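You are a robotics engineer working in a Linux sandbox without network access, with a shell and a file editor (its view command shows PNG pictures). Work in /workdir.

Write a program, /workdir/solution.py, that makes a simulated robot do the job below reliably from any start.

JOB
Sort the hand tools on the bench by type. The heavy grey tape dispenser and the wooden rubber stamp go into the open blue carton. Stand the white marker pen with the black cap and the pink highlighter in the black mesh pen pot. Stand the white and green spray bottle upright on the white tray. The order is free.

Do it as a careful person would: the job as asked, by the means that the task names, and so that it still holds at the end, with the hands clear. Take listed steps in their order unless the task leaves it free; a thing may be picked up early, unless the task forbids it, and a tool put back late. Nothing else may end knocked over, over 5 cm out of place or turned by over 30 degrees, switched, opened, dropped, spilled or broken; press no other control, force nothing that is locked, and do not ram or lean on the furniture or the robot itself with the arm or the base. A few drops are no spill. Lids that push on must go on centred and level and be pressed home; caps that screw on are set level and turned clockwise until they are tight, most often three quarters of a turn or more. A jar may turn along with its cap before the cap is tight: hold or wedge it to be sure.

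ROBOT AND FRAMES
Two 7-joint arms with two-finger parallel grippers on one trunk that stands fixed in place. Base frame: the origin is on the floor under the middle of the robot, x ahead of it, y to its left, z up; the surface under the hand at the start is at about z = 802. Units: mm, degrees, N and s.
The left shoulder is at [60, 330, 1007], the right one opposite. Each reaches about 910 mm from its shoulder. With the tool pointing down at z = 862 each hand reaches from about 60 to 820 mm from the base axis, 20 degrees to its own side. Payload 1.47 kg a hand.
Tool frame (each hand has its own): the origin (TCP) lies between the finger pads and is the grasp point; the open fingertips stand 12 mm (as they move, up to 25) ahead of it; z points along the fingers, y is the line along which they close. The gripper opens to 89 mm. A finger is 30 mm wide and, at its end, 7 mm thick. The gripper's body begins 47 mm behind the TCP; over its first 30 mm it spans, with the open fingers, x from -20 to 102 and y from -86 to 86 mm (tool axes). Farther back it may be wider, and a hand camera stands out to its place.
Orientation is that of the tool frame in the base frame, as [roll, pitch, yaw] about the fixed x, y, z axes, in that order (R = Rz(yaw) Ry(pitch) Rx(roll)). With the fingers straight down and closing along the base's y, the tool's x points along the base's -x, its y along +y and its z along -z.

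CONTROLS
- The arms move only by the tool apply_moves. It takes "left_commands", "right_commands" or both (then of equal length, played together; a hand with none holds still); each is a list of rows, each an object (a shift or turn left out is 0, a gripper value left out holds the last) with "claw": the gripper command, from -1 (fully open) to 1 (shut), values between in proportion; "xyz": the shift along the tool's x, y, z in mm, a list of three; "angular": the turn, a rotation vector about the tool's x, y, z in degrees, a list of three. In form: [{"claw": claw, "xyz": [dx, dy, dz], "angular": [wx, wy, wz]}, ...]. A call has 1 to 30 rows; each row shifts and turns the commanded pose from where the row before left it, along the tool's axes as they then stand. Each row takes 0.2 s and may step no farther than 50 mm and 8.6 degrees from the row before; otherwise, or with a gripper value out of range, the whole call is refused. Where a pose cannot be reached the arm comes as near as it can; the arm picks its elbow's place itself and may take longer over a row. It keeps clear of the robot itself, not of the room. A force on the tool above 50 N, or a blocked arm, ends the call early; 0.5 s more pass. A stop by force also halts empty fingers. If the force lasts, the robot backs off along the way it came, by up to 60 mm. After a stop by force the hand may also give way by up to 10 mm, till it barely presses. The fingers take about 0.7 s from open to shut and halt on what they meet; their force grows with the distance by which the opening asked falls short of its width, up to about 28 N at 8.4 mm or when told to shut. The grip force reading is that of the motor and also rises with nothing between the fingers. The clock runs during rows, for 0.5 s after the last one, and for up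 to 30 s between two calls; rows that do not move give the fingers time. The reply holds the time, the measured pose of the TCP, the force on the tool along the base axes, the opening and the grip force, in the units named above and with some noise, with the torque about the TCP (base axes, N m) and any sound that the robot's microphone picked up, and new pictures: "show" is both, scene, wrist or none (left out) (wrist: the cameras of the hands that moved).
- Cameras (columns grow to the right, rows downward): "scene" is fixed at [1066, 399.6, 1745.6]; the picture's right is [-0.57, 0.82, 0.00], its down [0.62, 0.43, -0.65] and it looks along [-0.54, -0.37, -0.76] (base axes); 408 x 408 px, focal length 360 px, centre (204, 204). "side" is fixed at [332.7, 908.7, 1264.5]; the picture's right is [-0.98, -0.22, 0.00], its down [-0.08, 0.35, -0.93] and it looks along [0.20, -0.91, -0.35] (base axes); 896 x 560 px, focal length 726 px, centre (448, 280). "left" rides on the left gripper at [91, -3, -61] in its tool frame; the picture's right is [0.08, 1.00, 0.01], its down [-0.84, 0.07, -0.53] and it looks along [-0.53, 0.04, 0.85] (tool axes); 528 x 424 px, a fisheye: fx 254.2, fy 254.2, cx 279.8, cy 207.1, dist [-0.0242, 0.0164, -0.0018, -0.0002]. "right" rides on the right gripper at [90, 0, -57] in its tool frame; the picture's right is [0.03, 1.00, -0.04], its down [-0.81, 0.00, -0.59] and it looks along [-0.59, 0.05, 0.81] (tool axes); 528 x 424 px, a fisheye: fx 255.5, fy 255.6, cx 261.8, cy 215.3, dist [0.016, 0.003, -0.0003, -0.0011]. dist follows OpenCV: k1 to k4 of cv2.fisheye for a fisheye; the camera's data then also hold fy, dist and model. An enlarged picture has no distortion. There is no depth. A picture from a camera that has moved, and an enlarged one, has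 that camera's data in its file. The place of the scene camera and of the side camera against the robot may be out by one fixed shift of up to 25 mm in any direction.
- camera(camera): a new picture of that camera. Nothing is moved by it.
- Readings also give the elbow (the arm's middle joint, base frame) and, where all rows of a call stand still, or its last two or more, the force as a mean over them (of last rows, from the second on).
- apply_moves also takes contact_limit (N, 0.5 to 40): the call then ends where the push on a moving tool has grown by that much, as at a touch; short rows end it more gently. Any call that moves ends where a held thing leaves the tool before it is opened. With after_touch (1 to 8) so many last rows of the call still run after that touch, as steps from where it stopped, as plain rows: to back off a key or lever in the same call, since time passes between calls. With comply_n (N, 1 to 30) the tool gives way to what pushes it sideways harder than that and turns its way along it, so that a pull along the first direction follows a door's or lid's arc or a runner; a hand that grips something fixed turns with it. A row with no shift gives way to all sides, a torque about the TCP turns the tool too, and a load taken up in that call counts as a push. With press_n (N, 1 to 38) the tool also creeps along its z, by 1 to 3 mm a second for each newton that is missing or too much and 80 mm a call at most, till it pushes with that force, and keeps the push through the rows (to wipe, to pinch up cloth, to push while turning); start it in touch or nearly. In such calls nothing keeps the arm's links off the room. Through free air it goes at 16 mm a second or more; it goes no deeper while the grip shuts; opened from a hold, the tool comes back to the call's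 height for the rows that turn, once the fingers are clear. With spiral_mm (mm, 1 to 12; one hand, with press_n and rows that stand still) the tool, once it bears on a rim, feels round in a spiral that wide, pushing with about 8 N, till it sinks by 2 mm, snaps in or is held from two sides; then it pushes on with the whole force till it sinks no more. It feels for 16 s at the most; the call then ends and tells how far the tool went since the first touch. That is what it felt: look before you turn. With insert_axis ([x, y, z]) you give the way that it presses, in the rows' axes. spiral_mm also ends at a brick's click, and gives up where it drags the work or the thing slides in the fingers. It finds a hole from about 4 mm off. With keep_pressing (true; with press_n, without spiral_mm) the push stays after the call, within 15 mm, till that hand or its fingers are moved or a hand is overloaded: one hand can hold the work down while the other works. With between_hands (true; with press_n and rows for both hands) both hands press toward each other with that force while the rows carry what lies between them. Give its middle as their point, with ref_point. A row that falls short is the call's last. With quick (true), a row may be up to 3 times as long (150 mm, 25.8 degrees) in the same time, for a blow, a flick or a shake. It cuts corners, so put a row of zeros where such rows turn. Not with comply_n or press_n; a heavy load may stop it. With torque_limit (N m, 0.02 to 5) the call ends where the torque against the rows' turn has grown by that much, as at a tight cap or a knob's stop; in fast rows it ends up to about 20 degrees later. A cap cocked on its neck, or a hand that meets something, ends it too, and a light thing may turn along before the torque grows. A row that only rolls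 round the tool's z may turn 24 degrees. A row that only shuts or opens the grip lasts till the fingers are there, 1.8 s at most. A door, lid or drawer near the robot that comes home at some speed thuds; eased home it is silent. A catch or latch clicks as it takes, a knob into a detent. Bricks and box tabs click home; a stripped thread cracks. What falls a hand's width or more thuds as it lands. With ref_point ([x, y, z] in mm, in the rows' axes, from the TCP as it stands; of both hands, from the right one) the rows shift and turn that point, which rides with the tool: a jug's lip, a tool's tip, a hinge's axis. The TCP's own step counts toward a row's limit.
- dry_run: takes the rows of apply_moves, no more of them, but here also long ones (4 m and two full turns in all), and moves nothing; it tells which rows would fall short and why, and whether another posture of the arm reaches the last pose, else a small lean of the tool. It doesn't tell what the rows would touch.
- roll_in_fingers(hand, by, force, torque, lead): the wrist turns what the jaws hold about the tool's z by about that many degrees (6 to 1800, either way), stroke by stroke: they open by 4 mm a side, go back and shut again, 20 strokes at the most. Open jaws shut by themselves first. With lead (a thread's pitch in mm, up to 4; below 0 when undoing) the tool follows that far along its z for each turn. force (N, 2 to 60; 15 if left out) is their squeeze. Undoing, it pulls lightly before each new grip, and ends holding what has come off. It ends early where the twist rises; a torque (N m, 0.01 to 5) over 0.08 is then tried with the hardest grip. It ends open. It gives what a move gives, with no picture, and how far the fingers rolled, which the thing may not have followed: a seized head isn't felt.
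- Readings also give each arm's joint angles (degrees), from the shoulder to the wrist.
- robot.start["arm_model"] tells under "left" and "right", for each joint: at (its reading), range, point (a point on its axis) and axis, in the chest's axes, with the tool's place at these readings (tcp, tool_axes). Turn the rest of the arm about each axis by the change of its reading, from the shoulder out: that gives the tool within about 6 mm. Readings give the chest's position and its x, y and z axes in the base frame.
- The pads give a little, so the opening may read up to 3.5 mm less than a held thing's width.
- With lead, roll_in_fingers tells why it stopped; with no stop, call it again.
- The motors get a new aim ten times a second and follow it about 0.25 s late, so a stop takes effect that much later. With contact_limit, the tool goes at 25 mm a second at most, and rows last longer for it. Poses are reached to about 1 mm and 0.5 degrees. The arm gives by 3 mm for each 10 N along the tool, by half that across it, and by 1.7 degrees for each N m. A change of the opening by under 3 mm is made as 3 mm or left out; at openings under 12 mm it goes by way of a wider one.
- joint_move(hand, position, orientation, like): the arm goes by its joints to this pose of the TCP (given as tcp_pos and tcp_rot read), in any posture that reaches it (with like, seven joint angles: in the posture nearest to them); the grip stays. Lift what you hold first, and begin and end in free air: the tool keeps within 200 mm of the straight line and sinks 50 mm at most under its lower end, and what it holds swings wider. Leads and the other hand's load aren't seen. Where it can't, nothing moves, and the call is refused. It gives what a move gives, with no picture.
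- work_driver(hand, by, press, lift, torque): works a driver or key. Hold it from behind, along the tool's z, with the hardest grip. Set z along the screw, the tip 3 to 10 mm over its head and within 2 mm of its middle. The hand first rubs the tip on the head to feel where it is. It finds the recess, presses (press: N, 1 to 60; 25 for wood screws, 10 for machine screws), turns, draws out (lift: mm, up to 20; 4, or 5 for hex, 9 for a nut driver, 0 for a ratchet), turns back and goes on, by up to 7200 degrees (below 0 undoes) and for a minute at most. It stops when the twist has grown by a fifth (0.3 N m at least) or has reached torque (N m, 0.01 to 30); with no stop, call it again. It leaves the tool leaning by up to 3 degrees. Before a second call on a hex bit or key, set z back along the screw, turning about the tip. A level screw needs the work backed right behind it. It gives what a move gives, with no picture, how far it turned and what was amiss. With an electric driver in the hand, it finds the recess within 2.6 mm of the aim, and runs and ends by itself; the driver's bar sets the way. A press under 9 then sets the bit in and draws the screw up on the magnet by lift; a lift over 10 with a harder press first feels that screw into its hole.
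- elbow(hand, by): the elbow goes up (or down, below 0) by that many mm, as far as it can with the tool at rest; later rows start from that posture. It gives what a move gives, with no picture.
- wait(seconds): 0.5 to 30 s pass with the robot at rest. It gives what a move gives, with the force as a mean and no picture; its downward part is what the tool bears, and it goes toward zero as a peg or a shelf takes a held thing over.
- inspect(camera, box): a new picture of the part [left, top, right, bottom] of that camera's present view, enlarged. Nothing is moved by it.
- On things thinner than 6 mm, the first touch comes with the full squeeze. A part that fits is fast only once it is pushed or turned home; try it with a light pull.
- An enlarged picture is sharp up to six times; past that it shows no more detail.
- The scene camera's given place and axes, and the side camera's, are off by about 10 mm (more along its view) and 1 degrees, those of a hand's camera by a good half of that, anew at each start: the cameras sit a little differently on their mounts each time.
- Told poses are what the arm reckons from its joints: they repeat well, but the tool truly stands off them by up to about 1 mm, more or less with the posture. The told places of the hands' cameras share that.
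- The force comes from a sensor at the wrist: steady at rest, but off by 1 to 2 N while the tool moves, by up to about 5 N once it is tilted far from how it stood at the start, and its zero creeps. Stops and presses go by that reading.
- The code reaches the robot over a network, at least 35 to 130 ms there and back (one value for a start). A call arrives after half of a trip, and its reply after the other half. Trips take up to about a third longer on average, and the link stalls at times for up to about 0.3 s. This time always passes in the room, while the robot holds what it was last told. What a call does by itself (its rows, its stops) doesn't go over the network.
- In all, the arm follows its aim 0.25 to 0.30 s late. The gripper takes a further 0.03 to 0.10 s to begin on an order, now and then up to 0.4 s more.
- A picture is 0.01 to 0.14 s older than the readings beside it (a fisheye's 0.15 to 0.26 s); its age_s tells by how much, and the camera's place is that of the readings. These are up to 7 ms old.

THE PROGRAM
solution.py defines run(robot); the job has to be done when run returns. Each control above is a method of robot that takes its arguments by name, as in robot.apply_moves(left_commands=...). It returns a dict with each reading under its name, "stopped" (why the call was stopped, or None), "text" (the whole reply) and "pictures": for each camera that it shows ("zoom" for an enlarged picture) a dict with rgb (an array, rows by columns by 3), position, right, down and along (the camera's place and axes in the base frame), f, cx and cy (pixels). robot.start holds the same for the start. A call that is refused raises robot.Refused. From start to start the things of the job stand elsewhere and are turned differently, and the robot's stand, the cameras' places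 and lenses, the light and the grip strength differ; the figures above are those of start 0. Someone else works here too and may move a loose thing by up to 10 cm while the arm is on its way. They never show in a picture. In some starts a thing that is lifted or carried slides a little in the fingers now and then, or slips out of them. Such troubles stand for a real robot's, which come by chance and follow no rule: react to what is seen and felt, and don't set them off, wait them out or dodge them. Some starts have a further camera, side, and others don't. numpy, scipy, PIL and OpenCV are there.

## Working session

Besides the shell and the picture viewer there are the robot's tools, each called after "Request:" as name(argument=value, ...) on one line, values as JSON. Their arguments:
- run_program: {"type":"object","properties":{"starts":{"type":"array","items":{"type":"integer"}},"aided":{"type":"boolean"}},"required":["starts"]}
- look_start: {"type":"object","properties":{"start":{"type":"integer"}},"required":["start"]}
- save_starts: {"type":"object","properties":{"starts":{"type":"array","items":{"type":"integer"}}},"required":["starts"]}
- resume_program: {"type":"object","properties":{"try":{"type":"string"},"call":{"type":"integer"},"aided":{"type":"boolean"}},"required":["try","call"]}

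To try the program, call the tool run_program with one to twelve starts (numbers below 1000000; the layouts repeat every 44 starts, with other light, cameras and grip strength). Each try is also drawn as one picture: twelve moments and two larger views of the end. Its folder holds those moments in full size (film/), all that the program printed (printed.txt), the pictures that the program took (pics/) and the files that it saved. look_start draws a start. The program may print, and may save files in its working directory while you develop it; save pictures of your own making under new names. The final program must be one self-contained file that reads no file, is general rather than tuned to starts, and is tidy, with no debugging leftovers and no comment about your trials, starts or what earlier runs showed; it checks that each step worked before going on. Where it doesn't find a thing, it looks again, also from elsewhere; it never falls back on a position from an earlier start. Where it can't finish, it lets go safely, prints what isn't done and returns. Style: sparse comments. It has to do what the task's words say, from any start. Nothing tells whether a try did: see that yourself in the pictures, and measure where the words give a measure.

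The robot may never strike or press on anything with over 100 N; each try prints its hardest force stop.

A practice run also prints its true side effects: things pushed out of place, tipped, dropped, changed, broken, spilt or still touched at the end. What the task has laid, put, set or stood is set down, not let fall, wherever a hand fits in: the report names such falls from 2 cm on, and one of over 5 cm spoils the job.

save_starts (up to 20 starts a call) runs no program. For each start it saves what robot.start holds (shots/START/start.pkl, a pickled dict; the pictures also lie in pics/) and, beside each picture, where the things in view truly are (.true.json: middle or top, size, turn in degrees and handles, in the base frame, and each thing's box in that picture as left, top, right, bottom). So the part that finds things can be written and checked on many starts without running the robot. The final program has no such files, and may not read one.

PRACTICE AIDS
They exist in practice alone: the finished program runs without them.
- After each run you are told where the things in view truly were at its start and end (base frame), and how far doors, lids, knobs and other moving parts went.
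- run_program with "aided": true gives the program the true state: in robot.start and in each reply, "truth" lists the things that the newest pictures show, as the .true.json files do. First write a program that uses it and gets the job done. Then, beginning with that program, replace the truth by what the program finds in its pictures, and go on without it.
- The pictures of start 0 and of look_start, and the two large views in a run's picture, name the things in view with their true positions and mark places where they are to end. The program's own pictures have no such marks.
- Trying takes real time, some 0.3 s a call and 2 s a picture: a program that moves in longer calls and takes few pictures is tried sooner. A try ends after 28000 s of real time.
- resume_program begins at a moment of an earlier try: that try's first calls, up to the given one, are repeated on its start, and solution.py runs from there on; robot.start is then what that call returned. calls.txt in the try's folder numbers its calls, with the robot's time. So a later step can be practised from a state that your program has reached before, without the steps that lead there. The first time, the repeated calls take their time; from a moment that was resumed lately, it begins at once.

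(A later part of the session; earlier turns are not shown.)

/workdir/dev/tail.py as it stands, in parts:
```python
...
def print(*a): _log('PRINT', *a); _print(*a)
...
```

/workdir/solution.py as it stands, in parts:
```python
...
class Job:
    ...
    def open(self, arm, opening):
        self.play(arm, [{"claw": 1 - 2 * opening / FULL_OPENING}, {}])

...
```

Request:
run_program(starts=[1000,1001,1002,1003,1004,1005,1006,1007,1008,1009,1010,1011])

```text
start 1000: the program ran to its end; ended at 403 s after 279 calls; force stops 0; side effects: none; picture: runs/025_start1000/film.png
truly, at the start (base frame, mm): tape dispenser middle [447.0, 418.0, 842.0], turned 79.0 degrees; display carton middle [764.0, 248.0, 861.0], turned 88.0 degrees; rubber stamp middle [490.0, 229.0, 845.0], turned -88.0 degrees; spray bottle middle [450.0, -219.0, 941.0], turned -82.0 degrees; weighing tray top [751.0, -265.0, 809.0], turned -89.0 degrees; marker pen middle [552.0, -105.0, 815.0], turned 28.0 degrees; pen pot middle [749.0, 47.0, 855.0], turned 82.0 degrees; highlighter middle [566.0, 138.0, 814.0], turned -112.0 degrees; spray bottle trigger middle [445.0, -182.0, 1031.0], turned to -0.0 degrees (shut 0.0, open 20.0)
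truly, at the end (base frame, mm): tape dispenser middle [718.0, 248.0, 846.0], turned 43.0 degrees; display carton middle [764.0, 248.0, 861.0], turned 88.0 degrees; rubber stamp middle [824.0, 231.0, 849.0], turned -93.0 degrees; spray bottle middle [735.0, -262.0, 945.0], turned -134.0 degrees; weighing tray top [751.0, -265.0, 809.0], turned -89.0 degrees; marker pen middle [739.0, 64.0, 877.0], turned -45.0 degrees; pen pot middle [750.0, 47.0, 855.0], turned 82.0 degrees; highlighter middle [762.0, 52.0, 869.0], turned 22.0 degrees
truly, parts that move: spray bottle trigger turns from 0 (shut) to 20 (open) degrees: -0 at the start, -0 to -0 on the way, -0 at the end; bench basket front left wheel turns from 0 (shut) to 360 (open) degrees: 0 at the start, 0 to 0 on the way, 0 at the end; bench basket pull handle turns from 0 (shut) to 140 (open) degrees: -0 at the start, -0 to -0 on the way, -0 at the end; bench basket front handle turns from 0 (shut) to 92 (open) degrees: -0 at the start, -0 to -0 on the way, -0 at the end; white ruled notebook cover turns from 0 (shut) to 180 (open) degrees: -0 at the start, -0 to -0 on the way, -0 at the end; scanner power switch turns from -9 (shut) to 9 (open) degrees: 9 at the start, 9 to 9 on the way, 9 at the end; bench basket rear left wheel turns from 0 (shut) to 360 (open) degrees: 0 at the start, 0 to 0 on the way, 0 at the end; blue grid notebook cover turns from 0 (shut) to 180 (open) degrees: -0 at the start, -0 to -0 on the way, -0 at the end
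Setback: the tape dispenser slipped out of the fingers

start 1001: the program ran to its end; ended at 384 s after 248 calls; force stops 0; side effects: none; picture: runs/025_start1001/film.png
truly, at the start (base frame, mm): tape dispenser middle [226.0, 592.0, 834.0], turned -148.0 degrees; display carton middle [522.0, 790.0, 853.0], turned 53.0 degrees; rubber stamp middle [274.0, 338.0, 837.0], turned -60.0 degrees; spray bottle middle [482.0, 270.0, 933.0], turned -44.0 degrees; weighing tray top [957.0, 345.0, 801.0], turned -144.0 degrees; marker pen middle [393.0, 202.0, 807.0], turned -28.0 degrees; pen pot middle [717.0, 563.0, 847.0], turned 115.0 degrees; highlighter middle [497.0, 523.0, 807.0], turned -176.0 degrees; spray bottle trigger middle [456.0, 295.0, 1023.0], turned to -0.0 degrees (shut 0.0, open 20.0)
truly, at the end (base frame, mm): tape dispenser middle [487.0, 818.0, 838.0], turned -172.0 degrees; display carton middle [521.0, 789.0, 853.0], turned 53.0 degrees; rubber stamp middle [496.0, 733.0, 841.0], turned -35.0 degrees; spray bottle middle [898.0, 338.0, 937.0], turned 6.0 degrees; weighing tray top [957.0, 345.0, 801.0], turned -144.0 degrees; marker pen middle [716.0, 585.0, 870.0], turned 41.0 degrees; pen pot middle [717.0, 563.0, 847.0], turned 115.0 degrees; highlighter middle [730.0, 562.0, 861.0], turned 178.0 degrees
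truly, parts that move: spray bottle trigger turns from 0 (shut) to 20 (open) degrees: -0 at the start, -0 to -0 on the way, -0 at the end; bench basket front left wheel turns from 0 (shut) to 360 (open) degrees: 0 at the start, 0 to 0 on the way, 0 at the end; bench basket pull handle turns from 0 (shut) to 140 (open) degrees: -0 at the start, -0 to -0 on the way, -0 at the end; bench basket rear left wheel turns from 0 (shut) to 360 (open) degrees: 0 at the start, 0 to 0 on the way, 0 at the end; white ruled notebook cover turns from 0 (shut) to 180 (open) degrees: -0 at the start, -0 to -0 on the way, -0 at the end; scanner power switch turns from -9 (shut) to 9 (open) degrees: 9 at the start, 9 to 9 on the way, 9 at the end; blue grid notebook cover turns from 0 (shut) to 180 (open) degrees: -0 at the start, -0 to -0 on the way, -0 at the end; green plain notebook cover turns from 0 (shut) to 180 (open) degrees: -0 at the start, -0 to -0 on the way, -0 at the end

start 1002: the program ran to its end; ended at 401 s after 251 calls; force stops 0; side effects: none; picture: runs/025_start1002/film.png
truly, at the start (base frame, mm): tape dispenser middle [416.0, 400.0, 833.0], turned 86.0 degrees; display carton middle [796.0, 255.0, 852.0], turned -19.0 degrees; rubber stamp middle [414.0, -31.0, 836.0], turned -123.0 degrees; spray bottle middle [503.0, -492.0, 932.0], turned -19.0 degrees; weighing tray top [821.0, -315.0, 800.0], turned 25.0 degrees; marker pen middle [451.0, -202.0, 806.0], turned -23.0 degrees; pen pot middle [774.0, 26.0, 846.0], turned -173.0 degrees; highlighter middle [519.0, -48.0, 805.0], turned -155.0 degrees; spray bottle trigger middle [469.0, -480.0, 1022.0], turned to -0.0 degrees (shut 0.0, open 20.0)
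truly, at the end (base frame, mm): tape dispenser middle [803.0, 234.0, 837.0], turned 26.0 degrees; display carton middle [796.0, 255.0, 852.0], turned -19.0 degrees; rubber stamp middle [801.0, 317.0, 840.0], turned -121.0 degrees; spray bottle middle [827.0, -318.0, 936.0], turned -6.0 degrees; weighing tray top [821.0, -315.0, 800.0], turned 25.0 degrees; marker pen middle [787.0, 5.0, 868.0], turned 9.0 degrees; pen pot middle [775.0, 26.0, 846.0], turned -173.0 degrees; highlighter middle [784.0, 34.0, 860.0], turned -145.0 degrees
truly, parts that move: spray bottle trigger turns from 0 (shut) to 20 (open) degrees: -0 at the start, -0 to -0 on the way, -0 at the end; bench basket front left wheel turns from 0 (shut) to 360 (open) degrees: 0 at the start, 0 to 0 on the way, 0 at the end; bench basket pull handle turns from 0 (shut) to 140 (open) degrees: -0 at the start, -0 to -0 on the way, -0 at the end; white ruled notebook cover turns from 0 (shut) to 180 (open) degrees: -0 at the start, -0 to -0 on the way, -0 at the end; printer power switch slides from 0 (shut) to 16 (open) mm: 0 at the start, 0 to 0 on the way, 0 at the end; print key slides from 0 (shut) to 3 (open) mm: -0 at the start, -0 to -0 on the way, -0 at the end; scanner power switch turns from -9 (shut) to 9 (open) degrees: 9 at the start, 9 to 9 on the way, 9 at the end; blue grid notebook cover turns from 0 (shut) to 180 (open) degrees: -0 at the start, -0 to -0 on the way, -0 at the end

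start 1003: the program ran to its end; ended at 386 s after 249 calls; force stops 0; side effects: none; picture: runs/025_start1003/film.png
truly, at the start (base frame, mm): tape dispenser middle [428.0, 208.0, 827.0], turned -155.0 degrees; display carton middle [710.0, 239.0, 846.0], turned -68.0 degrees; rubber stamp middle [359.0, -13.0, 830.0], turned 74.0 degrees; spray bottle middle [468.0, -363.0, 926.0], turned -55.0 degrees; weighing tray top [722.0, -258.0, 794.0], turned -8.0 degrees; marker pen middle [537.0, 47.0, 800.0], turned 16.0 degrees; pen pot middle [718.0, 47.0, 840.0], turned 127.0 degrees; highlighter middle [431.0, -138.0, 799.0], turned 138.0 degrees; spray bottle trigger middle [446.0, -334.0, 1016.0], turned to -0.0 degrees (shut 0.0, open 20.0)
truly, at the end (base frame, mm): tape dispenser middle [698.0, 234.0, 831.0], turned -143.0 degrees; display carton middle [710.0, 238.0, 846.0], turned -68.0 degrees; rubber stamp middle [795.0, 223.0, 834.0], turned 38.0 degrees; spray bottle middle [725.0, -254.0, 930.0], turned 7.0 degrees; weighing tray top [722.0, -258.0, 794.0], turned -8.0 degrees; marker pen middle [704.0, 66.0, 862.0], turned 12.0 degrees; pen pot middle [719.0, 47.0, 840.0], turned 127.0 degrees; highlighter middle [730.0, 48.0, 854.0], turned -168.0 degrees; bench basket front handle middle [684.0, 630.0, 1153.0], turned to -0.0 degrees (shut 0.0, open 92.0); bench basket pull handle middle [583.0, 627.0, 1016.0], turned to -0.0 degrees (shut 0.0, open 140.0)
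truly, parts that move: spray bottle trigger turns from 0 (shut) to 20 (open) degrees: -0 at the start, -0 to -0 on the way, -0 at the end; bench basket front handle turns from 0 (shut) to 92 (open) degrees: -0 at the start, -0 to -0 on the way, -0 at the end; bench basket pull handle turns from 0 (shut) to 140 (open) degrees: -0 at the start, -0 to -0 on the way, -0 at the end; white ruled notebook cover turns from 0 (shut) to 180 (open) degrees: -0 at the start, -0 to -0 on the way, -0 at the end; bench basket front left wheel turns from 0 (shut) to 360 (open) degrees: 0 at the start, 0 to 0 on the way, 0 at the end; bench basket rear left wheel turns from 0 (shut) to 360 (open) degrees: 0 at the start, 0 to 0 on the way, 0 at the end; scanner power switch turns from -9 (shut) to 9 (open) degrees: 9 at the start, 9 to 9 on the way, 9 at the end; blue grid notebook cover turns from 0 (shut) to 180 (open) degrees: -0 at the start, -0 to -0 on the way, -0 at the end

start 1004: the program ran to its end; ended at 383 s after 253 calls; force stops 0; side effects: none; picture: runs/025_start1004/film.png
truly, at the start (base frame, mm): tape dispenser middle [467.0, 317.0, 834.0], turned -5.0 degrees; display carton middle [734.0, 221.0, 853.0], turned 64.0 degrees; rubber stamp middle [417.0, 153.0, 837.0], turned -23.0 degrees; spray bottle middle [445.0, -410.0, 933.0], turned 78.0 degrees; weighing tray top [821.0, -294.0, 801.0], turned 22.0 degrees; marker pen middle [569.0, -23.0, 807.0], turned -90.0 degrees; pen pot middle [744.0, -12.0, 847.0], turned -92.0 degrees; highlighter middle [581.0, -170.0, 807.0], turned -66.0 degrees; spray bottle trigger middle [437.0, -446.0, 1024.0], turned to -0.0 degrees (shut 0.0, open 20.0)
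truly, at the end (base frame, mm): tape dispenser middle [733.0, 221.0, 838.0], turned -10.0 degrees; display carton middle [734.0, 220.0, 853.0], turned 64.0 degrees; rubber stamp middle [721.0, 296.0, 841.0], turned -13.0 degrees; spray bottle middle [822.0, -295.0, 937.0], turned 7.0 degrees; weighing tray top [821.0, -294.0, 801.0], turned 22.0 degrees; marker pen middle [743.0, -32.0, 870.0], turned 152.0 degrees; pen pot middle [745.0, -12.0, 847.0], turned -92.0 degrees; highlighter middle [758.0, -12.0, 861.0], turned -3.0 degrees
truly, parts that move: spray bottle trigger turns from 0 (shut) to 20 (open) degrees: -0 at the start, -0 to -0 on the way, -0 at the end; scanner power switch turns from -9 (shut) to 9 (open) degrees: 9 at the start, 9 to 9 on the way, 9 at the end; bench basket front left wheel turns from 0 (shut) to 360 (open) degrees: 0 at the start, 0 to 0 on the way, 0 at the end; bench basket pull handle turns from 0 (shut) to 140 (open) degrees: -0 at the start, -0 to -0 on the way, -0 at the end; bench basket front handle turns from 0 (shut) to 92 (open) degrees: -0 at the start, -0 to -0 on the way, -0 at the end; blue grid notebook cover turns from 0 (shut) to 180 (open) degrees: -0 at the start, -0 to -0 on the way, -0 at the end; green plain notebook cover turns from 0 (shut) to 180 (open) degrees: -0 at the start, -0 to -0 on the way, -0 at the end

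start 1005: the program ran to its end; ended at 376 s after 255 calls; force stops 0; side effects: none; picture: runs/025_start1005/film.png
truly, at the start (base frame, mm): tape dispenser middle [536.0, 439.0, 845.0], turned -97.0 degrees; display carton middle [809.0, 188.0, 864.0], turned -32.0 degrees; rubber stamp middle [458.0, -116.0, 848.0], turned 75.0 degrees; spray bottle middle [410.0, -340.0, 944.0], turned 50.0 degrees; weighing tray top [801.0, -127.0, 812.0], turned -175.0 degrees; marker pen middle [531.0, -200.0, 818.0], turned -132.0 degrees; pen pot middle [577.0, 80.0, 858.0], turned -156.0 degrees; highlighter middle [565.0, -64.0, 817.0], turned 48.0 degrees; spray bottle trigger middle [386.0, -368.0, 1034.0], turned to -0.0 degrees (shut 0.0, open 20.0)
truly, at the end (base frame, mm): tape dispenser middle [804.0, 155.0, 849.0], turned 12.0 degrees; display carton middle [809.0, 188.0, 864.0], turned -32.0 degrees; rubber stamp middle [778.0, 226.0, 852.0], turned 47.0 degrees; spray bottle middle [786.0, -131.0, 948.0], turned 19.0 degrees; weighing tray top [801.0, -127.0, 812.0], turned -175.0 degrees; marker pen middle [583.0, 90.0, 875.0], turned -60.0 degrees; pen pot middle [577.0, 80.0, 858.0], turned -156.0 degrees; highlighter middle [569.0, 71.0, 871.0], turned 75.0 degrees
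truly, parts that move: spray bottle trigger turns from 0 (shut) to 20 (open) degrees: -0 at the start, -0 to -0 on the way, -0 at the end; bench basket front left wheel turns from 0 (shut) to 360 (open) degrees: 0 at the start, 0 to 0 on the way, 0 at the end; bench basket pull handle turns from 0 (shut) to 140 (open) degrees: -0 at the start, -0 to -0 on the way, -0 at the end; bench basket front right wheel turns from 0 (shut) to 360 (open) degrees: 0 at the start, 0 to 0 on the way, 0 at the end; bench basket front handle turns from 0 (shut) to 92 (open) degrees: -0 at the start, -0 to -0 on the way, -0 at the end; white ruled notebook cover turns from 0 (shut) to 180 (open) degrees: -0 at the start, -0 to -0 on the way, -0 at the end; scanner power switch turns from -9 (shut) to 9 (open) degrees: 9 at the start, 9 to 9 on the way, 9 at the end; blue grid notebook cover turns from 0 (shut) to 180 (open) degrees: -0 at the start, -0 to -0 on the way, -0 at the end

start 1006: the program ran to its end; ended at 386 s after 242 calls; force stops 0; side effects: none; picture: runs/025_start1006/film.png
truly, at the start (base frame, mm): tape dispenser middle [434.0, 314.0, 845.0], turned 86.0 degrees; display carton middle [685.0, 345.0, 864.0], turned -83.0 degrees; rubber stamp middle [546.0, 174.0, 848.0], turned -173.0 degrees; spray bottle middle [573.0, -376.0, 944.0], turned -82.0 degrees; weighing tray top [759.0, -157.0, 812.0], turned -104.0 degrees; marker pen middle [435.0, 41.0, 818.0], turned -176.0 degrees; pen pot middle [772.0, 159.0, 858.0], turned -159.0 degrees; highlighter middle [545.0, -34.0, 817.0], turned 101.0 degrees; spray bottle trigger middle [567.0, -340.0, 1034.0], turned to -0.0 degrees (shut 0.0, open 20.0)
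truly, at the end (base frame, mm): tape dispenser middle [641.0, 341.0, 849.0], turned 157.0 degrees; display carton middle [686.0, 345.0, 864.0], turned -83.0 degrees; rubber stamp middle [711.0, 394.0, 852.0], turned 157.0 degrees; spray bottle middle [742.0, -154.0, 948.0], turned 17.0 degrees; weighing tray top [759.0, -157.0, 812.0], turned -104.0 degrees; marker pen middle [760.0, 179.0, 880.0], turned -25.0 degrees; pen pot middle [773.0, 159.0, 858.0], turned -159.0 degrees; highlighter middle [784.0, 164.0, 871.0], turned -154.0 degrees
truly, parts that move: spray bottle trigger turns from 0 (shut) to 20 (open) degrees: -0 at the start, -0 to -0 on the way, -0 at the end; white ruled notebook cover turns from 0 (shut) to 180 (open) degrees: -0 at the start, -0 to -0 on the way, -0 at the end; bench basket front left wheel turns from 0 (shut) to 360 (open) degrees: 0 at the start, 0 to 0 on the way, 0 at the end; bench basket pull handle turns from 0 (shut) to 140 (open) degrees: -0 at the start, -0 to -0 on the way, -0 at the end; bench basket front handle turns from 0 (shut) to 92 (open) degrees: -0 at the start, -0 to -0 on the way, -0 at the end; scanner power switch turns from -9 (shut) to 9 (open) degrees: 9 at the start, 9 to 9 on the way, 9 at the end; printer power switch slides from 0 (shut) to 16 (open) mm: 0 at the start, 0 to 0 on the way, 0 at the end; blue grid notebook cover turns from 0 (shut) to 180 (open) degrees: -0 at the start, -0 to -0 on the way, -0 at the end

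start 1007: the program ran to its end; ended at 363 s after 247 calls; force stops 0; side effects: none; picture: runs/025_start1007/film.png
truly, at the start (base frame, mm): tape dispenser middle [469.0, 159.0, 828.0], turned 83.0 degrees; display carton middle [697.0, 234.0, 847.0], turned 156.0 degrees; rubber stamp middle [626.0, -56.0, 831.0], turned 68.0 degrees; spray bottle middle [462.0, -423.0, 927.0], turned -80.0 degrees; weighing tray top [782.0, -270.0, 795.0], turned -95.0 degrees; marker pen middle [607.0, -265.0, 801.0], turned 58.0 degrees; pen pot middle [801.0, -42.0, 841.0], turned 55.0 degrees; highlighter middle [586.0, -153.0, 800.0], turned -178.0 degrees; spray bottle trigger middle [456.0, -387.0, 1017.0], turned to -0.0 degrees (shut 0.0, open 20.0)
truly, at the end (base frame, mm): tape dispenser middle [723.0, 255.0, 832.0], turned 36.0 degrees; display carton middle [697.0, 234.0, 847.0], turned 156.0 degrees; rubber stamp middle [736.0, 170.0, 835.0], turned 67.0 degrees; spray bottle middle [763.0, -284.0, 931.0], turned -17.0 degrees; weighing tray top [782.0, -270.0, 795.0], turned -95.0 degrees; marker pen middle [802.0, -19.0, 863.0], turned -39.0 degrees; pen pot middle [802.0, -42.0, 841.0], turned 55.0 degrees; highlighter middle [814.0, -44.0, 855.0], turned 173.0 degrees
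truly, parts that move: spray bottle trigger turns from 0 (shut) to 20 (open) degrees: -0 at the start, -0 to -0 on the way, -0 at the end; scanner power switch turns from -9 (shut) to 9 (open) degrees: 9 at the start, 9 to 9 on the way, 9 at the end; white ruled notebook cover turns from 0 (shut) to 180 (open) degrees: -0 at the start, -0 to -0 on the way, -0 at the end; bench basket pull handle turns from 0 (shut) to 140 (open) degrees: -0 at the start, -0 to -0 on the way, -0 at the end; bench basket front handle turns from 0 (shut) to 92 (open) degrees: -0 at the start, -0 to -0 on the way, -0 at the end; bench basket front left wheel turns from 0 (shut) to 360 (open) degrees: 0 at the start, 0 to 0 on the way, 0 at the end; blue grid notebook cover turns from 0 (shut) to 180 (open) degrees: -0 at the start, -0 to -0 on the way, -0 at the end

start 1008: the program ran to its end; ended at 477 s after 310 calls; force stops 0; side effects: none; picture: runs/025_start1008/film.png
truly, at the start (base frame, mm): tape dispenser middle [451.0, 403.0, 829.0], turned -17.0 degrees; display carton middle [779.0, 234.0, 848.0], turned 73.0 degrees; rubber stamp middle [417.0, 147.0, 832.0], turned 90.0 degrees; spray bottle middle [510.0, -218.0, 928.0], turned 10.0 degrees; weighing tray top [725.0, -164.0, 796.0], turned -97.0 degrees; marker pen middle [413.0, -120.0, 802.0], turned -85.0 degrees; pen pot middle [757.0, 45.0, 842.0], turned -16.0 degrees; highlighter middle [545.0, -50.0, 802.0], turned -50.0 degrees; spray bottle trigger middle [474.0, -224.0, 1019.0], turned to -0.0 degrees (shut 0.0, open 20.0)
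truly, at the end (base frame, mm): tape dispenser middle [797.0, 230.0, 833.0], turned -18.0 degrees; display carton middle [778.0, 235.0, 848.0], turned 73.0 degrees; rubber stamp middle [693.0, 275.0, 836.0], turned 63.0 degrees; spray bottle middle [725.0, -164.0, 932.0], turned 22.0 degrees; weighing tray top [725.0, -164.0, 796.0], turned -97.0 degrees; marker pen middle [756.0, 70.0, 865.0], turned 3.0 degrees; pen pot middle [758.0, 45.0, 842.0], turned -16.0 degrees; highlighter middle [768.0, 48.0, 856.0], turned -167.0 degrees
truly, parts that move: spray bottle trigger turns from 0 (shut) to 20 (open) degrees: -0 at the start, -0 to -0 on the way, -0 at the end; bench basket pull handle turns from 0 (shut) to 140 (open) degrees: -0 at the start, -0 to -0 on the way, -0 at the end; bench basket front left wheel turns from 0 (shut) to 360 (open) degrees: 0 at the start, 0 to 0 on the way, 0 at the end; bench basket rear left wheel turns from 0 (shut) to 360 (open) degrees: 0 at the start, 0 to 0 on the way, 0 at the end; bench basket front handle turns from 0 (shut) to 92 (open) degrees: -0 at the start, -0 to -0 on the way, -0 at the end; white ruled notebook cover turns from 0 (shut) to 180 (open) degrees: -0 at the start, -0 to -0 on the way, -0 at the end; scanner power switch turns from -9 (shut) to 9 (open) degrees: 9 at the start, 9 to 9 on the way, 9 at the end; blue grid notebook cover turns from 0 (shut) to 180 (open) degrees: -0 at the start, -0 to -0 on the way, -0 at the end
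Setback: the highlighter slipped out of the fingers
Setback: the marker pen slipped out of the fingers

start 1009: the program ran to its end; ended at 373 s after 251 calls; force stops 0; side effects: none; picture: runs/025_start1009/film.png
truly, at the start (base frame, mm): tape dispenser middle [351.0, 447.0, 846.0], turned 16.0 degrees; display carton middle [583.0, 245.0, 865.0], turned -79.0 degrees; rubber stamp middle [356.0, 289.0, 849.0], turned 84.0 degrees; spray bottle middle [439.0, -169.0, 944.0], turned 164.0 degrees; weighing tray top [767.0, -321.0, 813.0], turned -172.0 degrees; marker pen middle [359.0, -286.0, 819.0], turned -60.0 degrees; pen pot middle [581.0, 23.0, 859.0], turned -10.0 degrees; highlighter middle [664.0, -103.0, 818.0], turned 154.0 degrees; spray bottle trigger middle [474.0, -179.0, 1035.0], turned to -0.0 degrees (shut 0.0, open 20.0)
truly, at the end (base frame, mm): tape dispenser middle [552.0, 239.0, 850.0], turned 27.0 degrees; display carton middle [583.0, 245.0, 865.0], turned -79.0 degrees; rubber stamp middle [650.0, 212.0, 853.0], turned 44.0 degrees; spray bottle middle [761.0, -323.0, 948.0], turned 159.0 degrees; weighing tray top [767.0, -321.0, 813.0], turned -172.0 degrees; marker pen middle [592.0, 2.0, 881.0], turned -11.0 degrees; pen pot middle [582.0, 23.0, 859.0], turned -10.0 degrees; highlighter middle [592.0, 27.0, 872.0], turned 19.0 degrees; bench basket front handle middle [665.0, 608.0, 1172.0], turned to -0.0 degrees (shut 0.0, open 92.0); bench basket pull handle middle [564.0, 612.0, 1035.0], turned to -0.0 degrees (shut 0.0, open 140.0)
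truly, parts that move: spray bottle trigger turns from 0 (shut) to 20 (open) degrees: -0 at the start, -0 to -0 on the way, -0 at the end; bench basket front handle turns from 0 (shut) to 92 (open) degrees: -0 at the start, -0 to -0 on the way, -0 at the end; bench basket pull handle turns from 0 (shut) to 140 (open) degrees: -0 at the start, -0 to -0 on the way, -0 at the end; bench basket front left wheel turns from 0 (shut) to 360 (open) degrees: 0 at the start, 0 to 0 on the way, 0 at the end; bench basket front right wheel turns from 0 (shut) to 360 (open) degrees: 0 at the start, 0 to 0 on the way, 0 at the end; bench basket rear left wheel turns from 0 (shut) to 360 (open) degrees: 0 at the start, 0 to 0 on the way, 0 at the end; scanner power switch turns from -9 (shut) to 9 (open) degrees: 9 at the start, 9 to 9 on the way, 9 at the end; white ruled notebook cover turns from 0 (shut) to 180 (open) degrees: -0 at the start, -0 to -0 on the way, -0 at the end

start 1010: the program ran to its end; ended at 361 s after 249 calls; force stops 0; side effects: none; picture: runs/025_start1010/film.png
truly, at the start (base frame, mm): tape dispenser middle [499.0, 260.0, 830.0], turned -43.0 degrees; display carton middle [742.0, 248.0, 849.0], turned -171.0 degrees; rubber stamp middle [508.0, -32.0, 833.0], turned 16.0 degrees; spray bottle middle [451.0, -484.0, 929.0], turned -118.0 degrees; weighing tray top [810.0, -220.0, 797.0], turned 102.0 degrees; marker pen middle [470.0, -174.0, 803.0], turned 28.0 degrees; pen pot middle [707.0, 18.0, 843.0], turned -74.0 degrees; highlighter middle [619.0, -142.0, 803.0], turned -98.0 degrees; spray bottle trigger middle [468.0, -452.0, 1019.0], turned to -0.0 degrees (shut 0.0, open 20.0)
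truly, at the end (base frame, mm): tape dispenser middle [744.0, 233.0, 834.0], turned -36.0 degrees; display carton middle [742.0, 248.0, 849.0], turned -171.0 degrees; rubber stamp middle [713.0, 337.0, 837.0], turned 130.0 degrees; spray bottle middle [811.0, -216.0, 933.0], turned -166.0 degrees; weighing tray top [810.0, -220.0, 797.0], turned 102.0 degrees; marker pen middle [693.0, -2.0, 866.0], turned 48.0 degrees; pen pot middle [708.0, 18.0, 843.0], turned -74.0 degrees; highlighter middle [720.0, 17.0, 857.0], turned -15.0 degrees
truly, parts that move: spray bottle trigger turns from 0 (shut) to 20 (open) degrees: -0 at the start, -0 to -0 on the way, -0 at the end; scanner power switch turns from -9 (shut) to 9 (open) degrees: 9 at the start, 9 to 9 on the way, 9 at the end; white ruled notebook cover turns from 0 (shut) to 180 (open) degrees: -0 at the start, -0 to -0 on the way, -0 at the end; bench basket front left wheel turns from 0 (shut) to 360 (open) degrees: 0 at the start, 0 to 0 on the way, 0 at the end; bench basket pull handle turns from 0 (shut) to 140 (open) degrees: -0 at the start, -0 to -0 on the way, -0 at the end; bench basket front handle turns from 0 (shut) to 92 (open) degrees: -0 at the start, -0 to -0 on the way, -0 at the end; blue grid notebook cover turns from 0 (shut) to 180 (open) degrees: -0 at the start, -0 to -0 on the way, -0 at the end

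start 1011: the program ran to its end; ended at 416 s after 282 calls; force stops 0; side effects: none; picture: runs/025_start1011/film.png
truly, at the start (base frame, mm): tape dispenser middle [509.0, 324.0, 834.0], turned 28.0 degrees; display carton middle [768.0, 177.0, 853.0], turned 87.0 degrees; rubber stamp middle [591.0, -101.0, 837.0], turned 90.0 degrees; spray bottle middle [441.0, -491.0, 933.0], turned -44.0 degrees; weighing tray top [775.0, -324.0, 801.0], turned -172.0 degrees; marker pen middle [458.0, -272.0, 807.0], turned -24.0 degrees; pen pot middle [684.0, -116.0, 847.0], turned -68.0 degrees; highlighter middle [576.0, 53.0, 806.0], turned -75.0 degrees; spray bottle trigger middle [415.0, -466.0, 1023.0], turned to -0.0 degrees (shut 0.0, open 20.0)
truly, at the end (base frame, mm): tape dispenser middle [783.0, 176.0, 838.0], turned -3.0 degrees; display carton middle [767.0, 177.0, 853.0], turned 87.0 degrees; rubber stamp middle [677.0, 182.0, 841.0], turned 87.0 degrees; spray bottle middle [775.0, -330.0, 937.0], turned -6.0 degrees; weighing tray top [775.0, -324.0, 801.0], turned -172.0 degrees; marker pen middle [695.0, -97.0, 869.0], turned 24.0 degrees; pen pot middle [684.0, -116.0, 847.0], turned -68.0 degrees; highlighter middle [695.0, -123.0, 861.0], turned -41.0 degrees
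truly, parts that move: spray bottle trigger turns from 0 (shut) to 20 (open) degrees: -0 at the start, -0 to -0 on the way, -0 at the end; scanner power switch turns from -9 (shut) to 9 (open) degrees: 9 at the start, 9 to 9 on the way, 9 at the end; white ruled notebook cover turns from 0 (shut) to 180 (open) degrees: -0 at the start, -0 to -0 on the way, -0 at the end; bench basket front left wheel turns from 0 (shut) to 360 (open) degrees: 0 at the start, 0 to 0 on the way, 0 at the end; bench basket pull handle turns from 0 (shut) to 140 (open) degrees: -0 at the start, -0 to -0 on the way, -0 at the end; bench basket front handle turns from 0 (shut) to 92 (open) degrees: -0 at the start, -0 to -0 on the way, -0 at the end; bench basket rear left wheel turns from 0 (shut) to 360 (open) degrees: 0 at the start, 0 to 0 on the way, 0 at the end; blue grid notebook cover turns from 0 (shut) to 180 (open) degrees: -0 at the start, -0 to -0 on the way, -0 at the end
Setback: the tape dispenser slipped out of the fingers
```

```bash
cd /workdir; cp solution.py dev/final_v1.py; ls runs/025_start1000 runs/025_start1000/film; ls runs/025_start1000/pics | tail -4; python -c "
from PIL import Image; print(Image.open('runs/025_start1000/film.png').size)"
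```

```text
runs/025_start1000:
calls.txt
film
film.png
pics
printed.txt
solution.py

runs/025_start1000/film:
00_0s.png
01_25s.png
02_42s.png
03_75s.png
04_93s.png
05_117s.png
06_141s.png
07_184s.png
08_225s.png
09_279s.png
10_328s.png
11_403s.png
316_zoom.json
316_zoom.png
317_zoom.json
317_zoom.png
(1280, 1000)
```

View /workdir/runs/025_start1000/film.png

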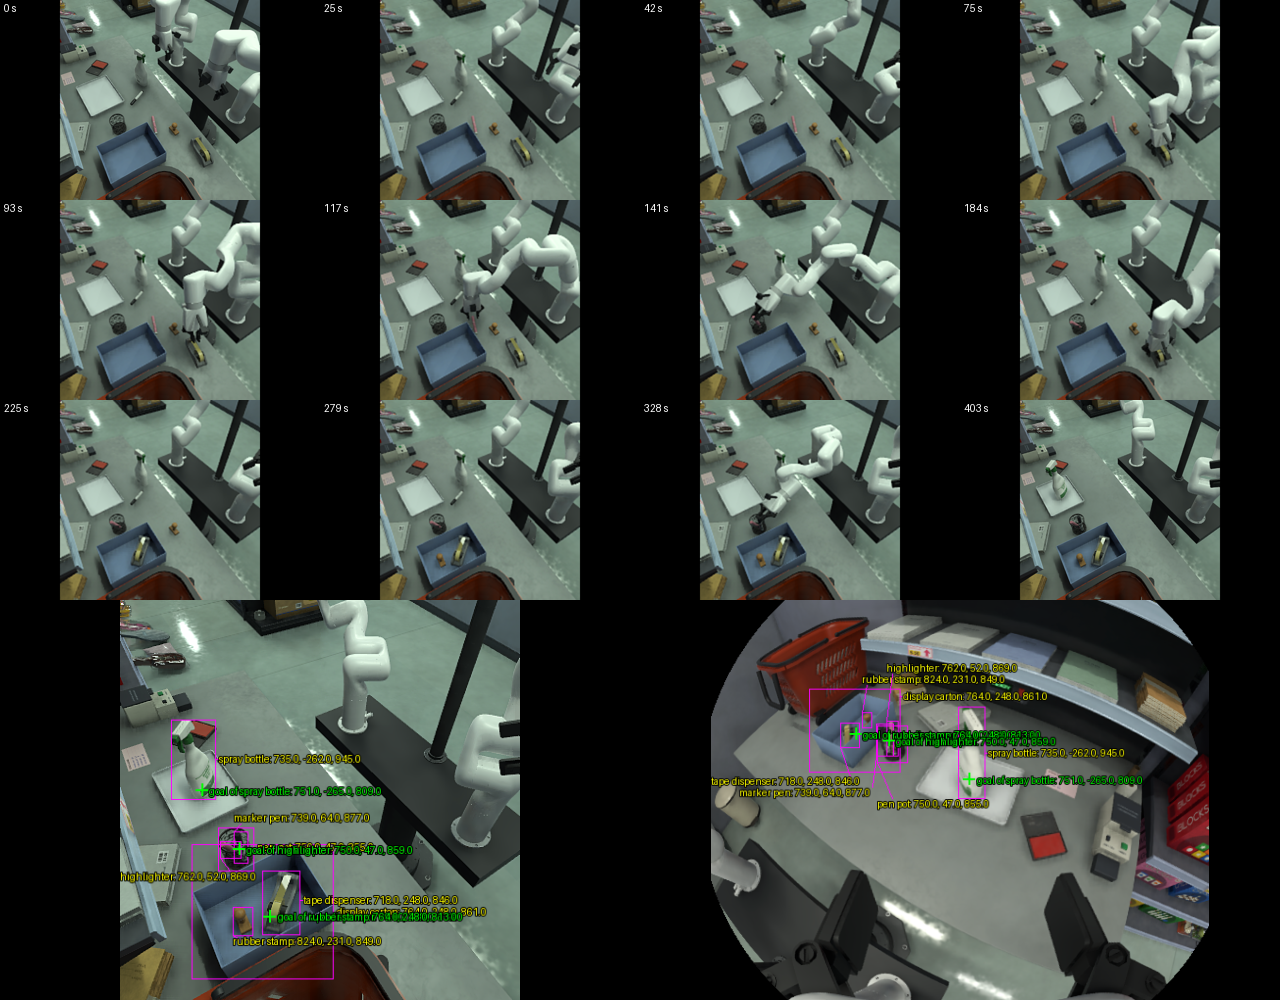

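```bash
cd /workdir; cat > dev/ends.py <<'EOF'
import sys,glob,cv2,numpy as np
ims=[]
for d in sorted(glob.glob(f'/workdir/runs/{sys.argv[1]}_start*')):
    im=cv2.imread(sorted(glob.glob(d+'/pics/*_zoom.png'))[-2]); im=cv2.resize(im,(520,520),interpolation=cv2.INTER_AREA)[40:400]
    im=cv2.convertScaleAbs(im,alpha=min(2,210/np.percentile(im,97)))
    cv2.putText(im,d.split('start')[1],(5,25),0,.8,(0,255,255),2); ims.append(im)
ims+=[ims[0]*0]*(-len(ims)%3)
cv2.imwrite('/workdir/dev/a.png',np.vstack([np.hstack(ims[i:i+3]) for i in range(0,len(ims),3)]))
EOF
python dev/ends.py 025
```

```text
(no output)
```

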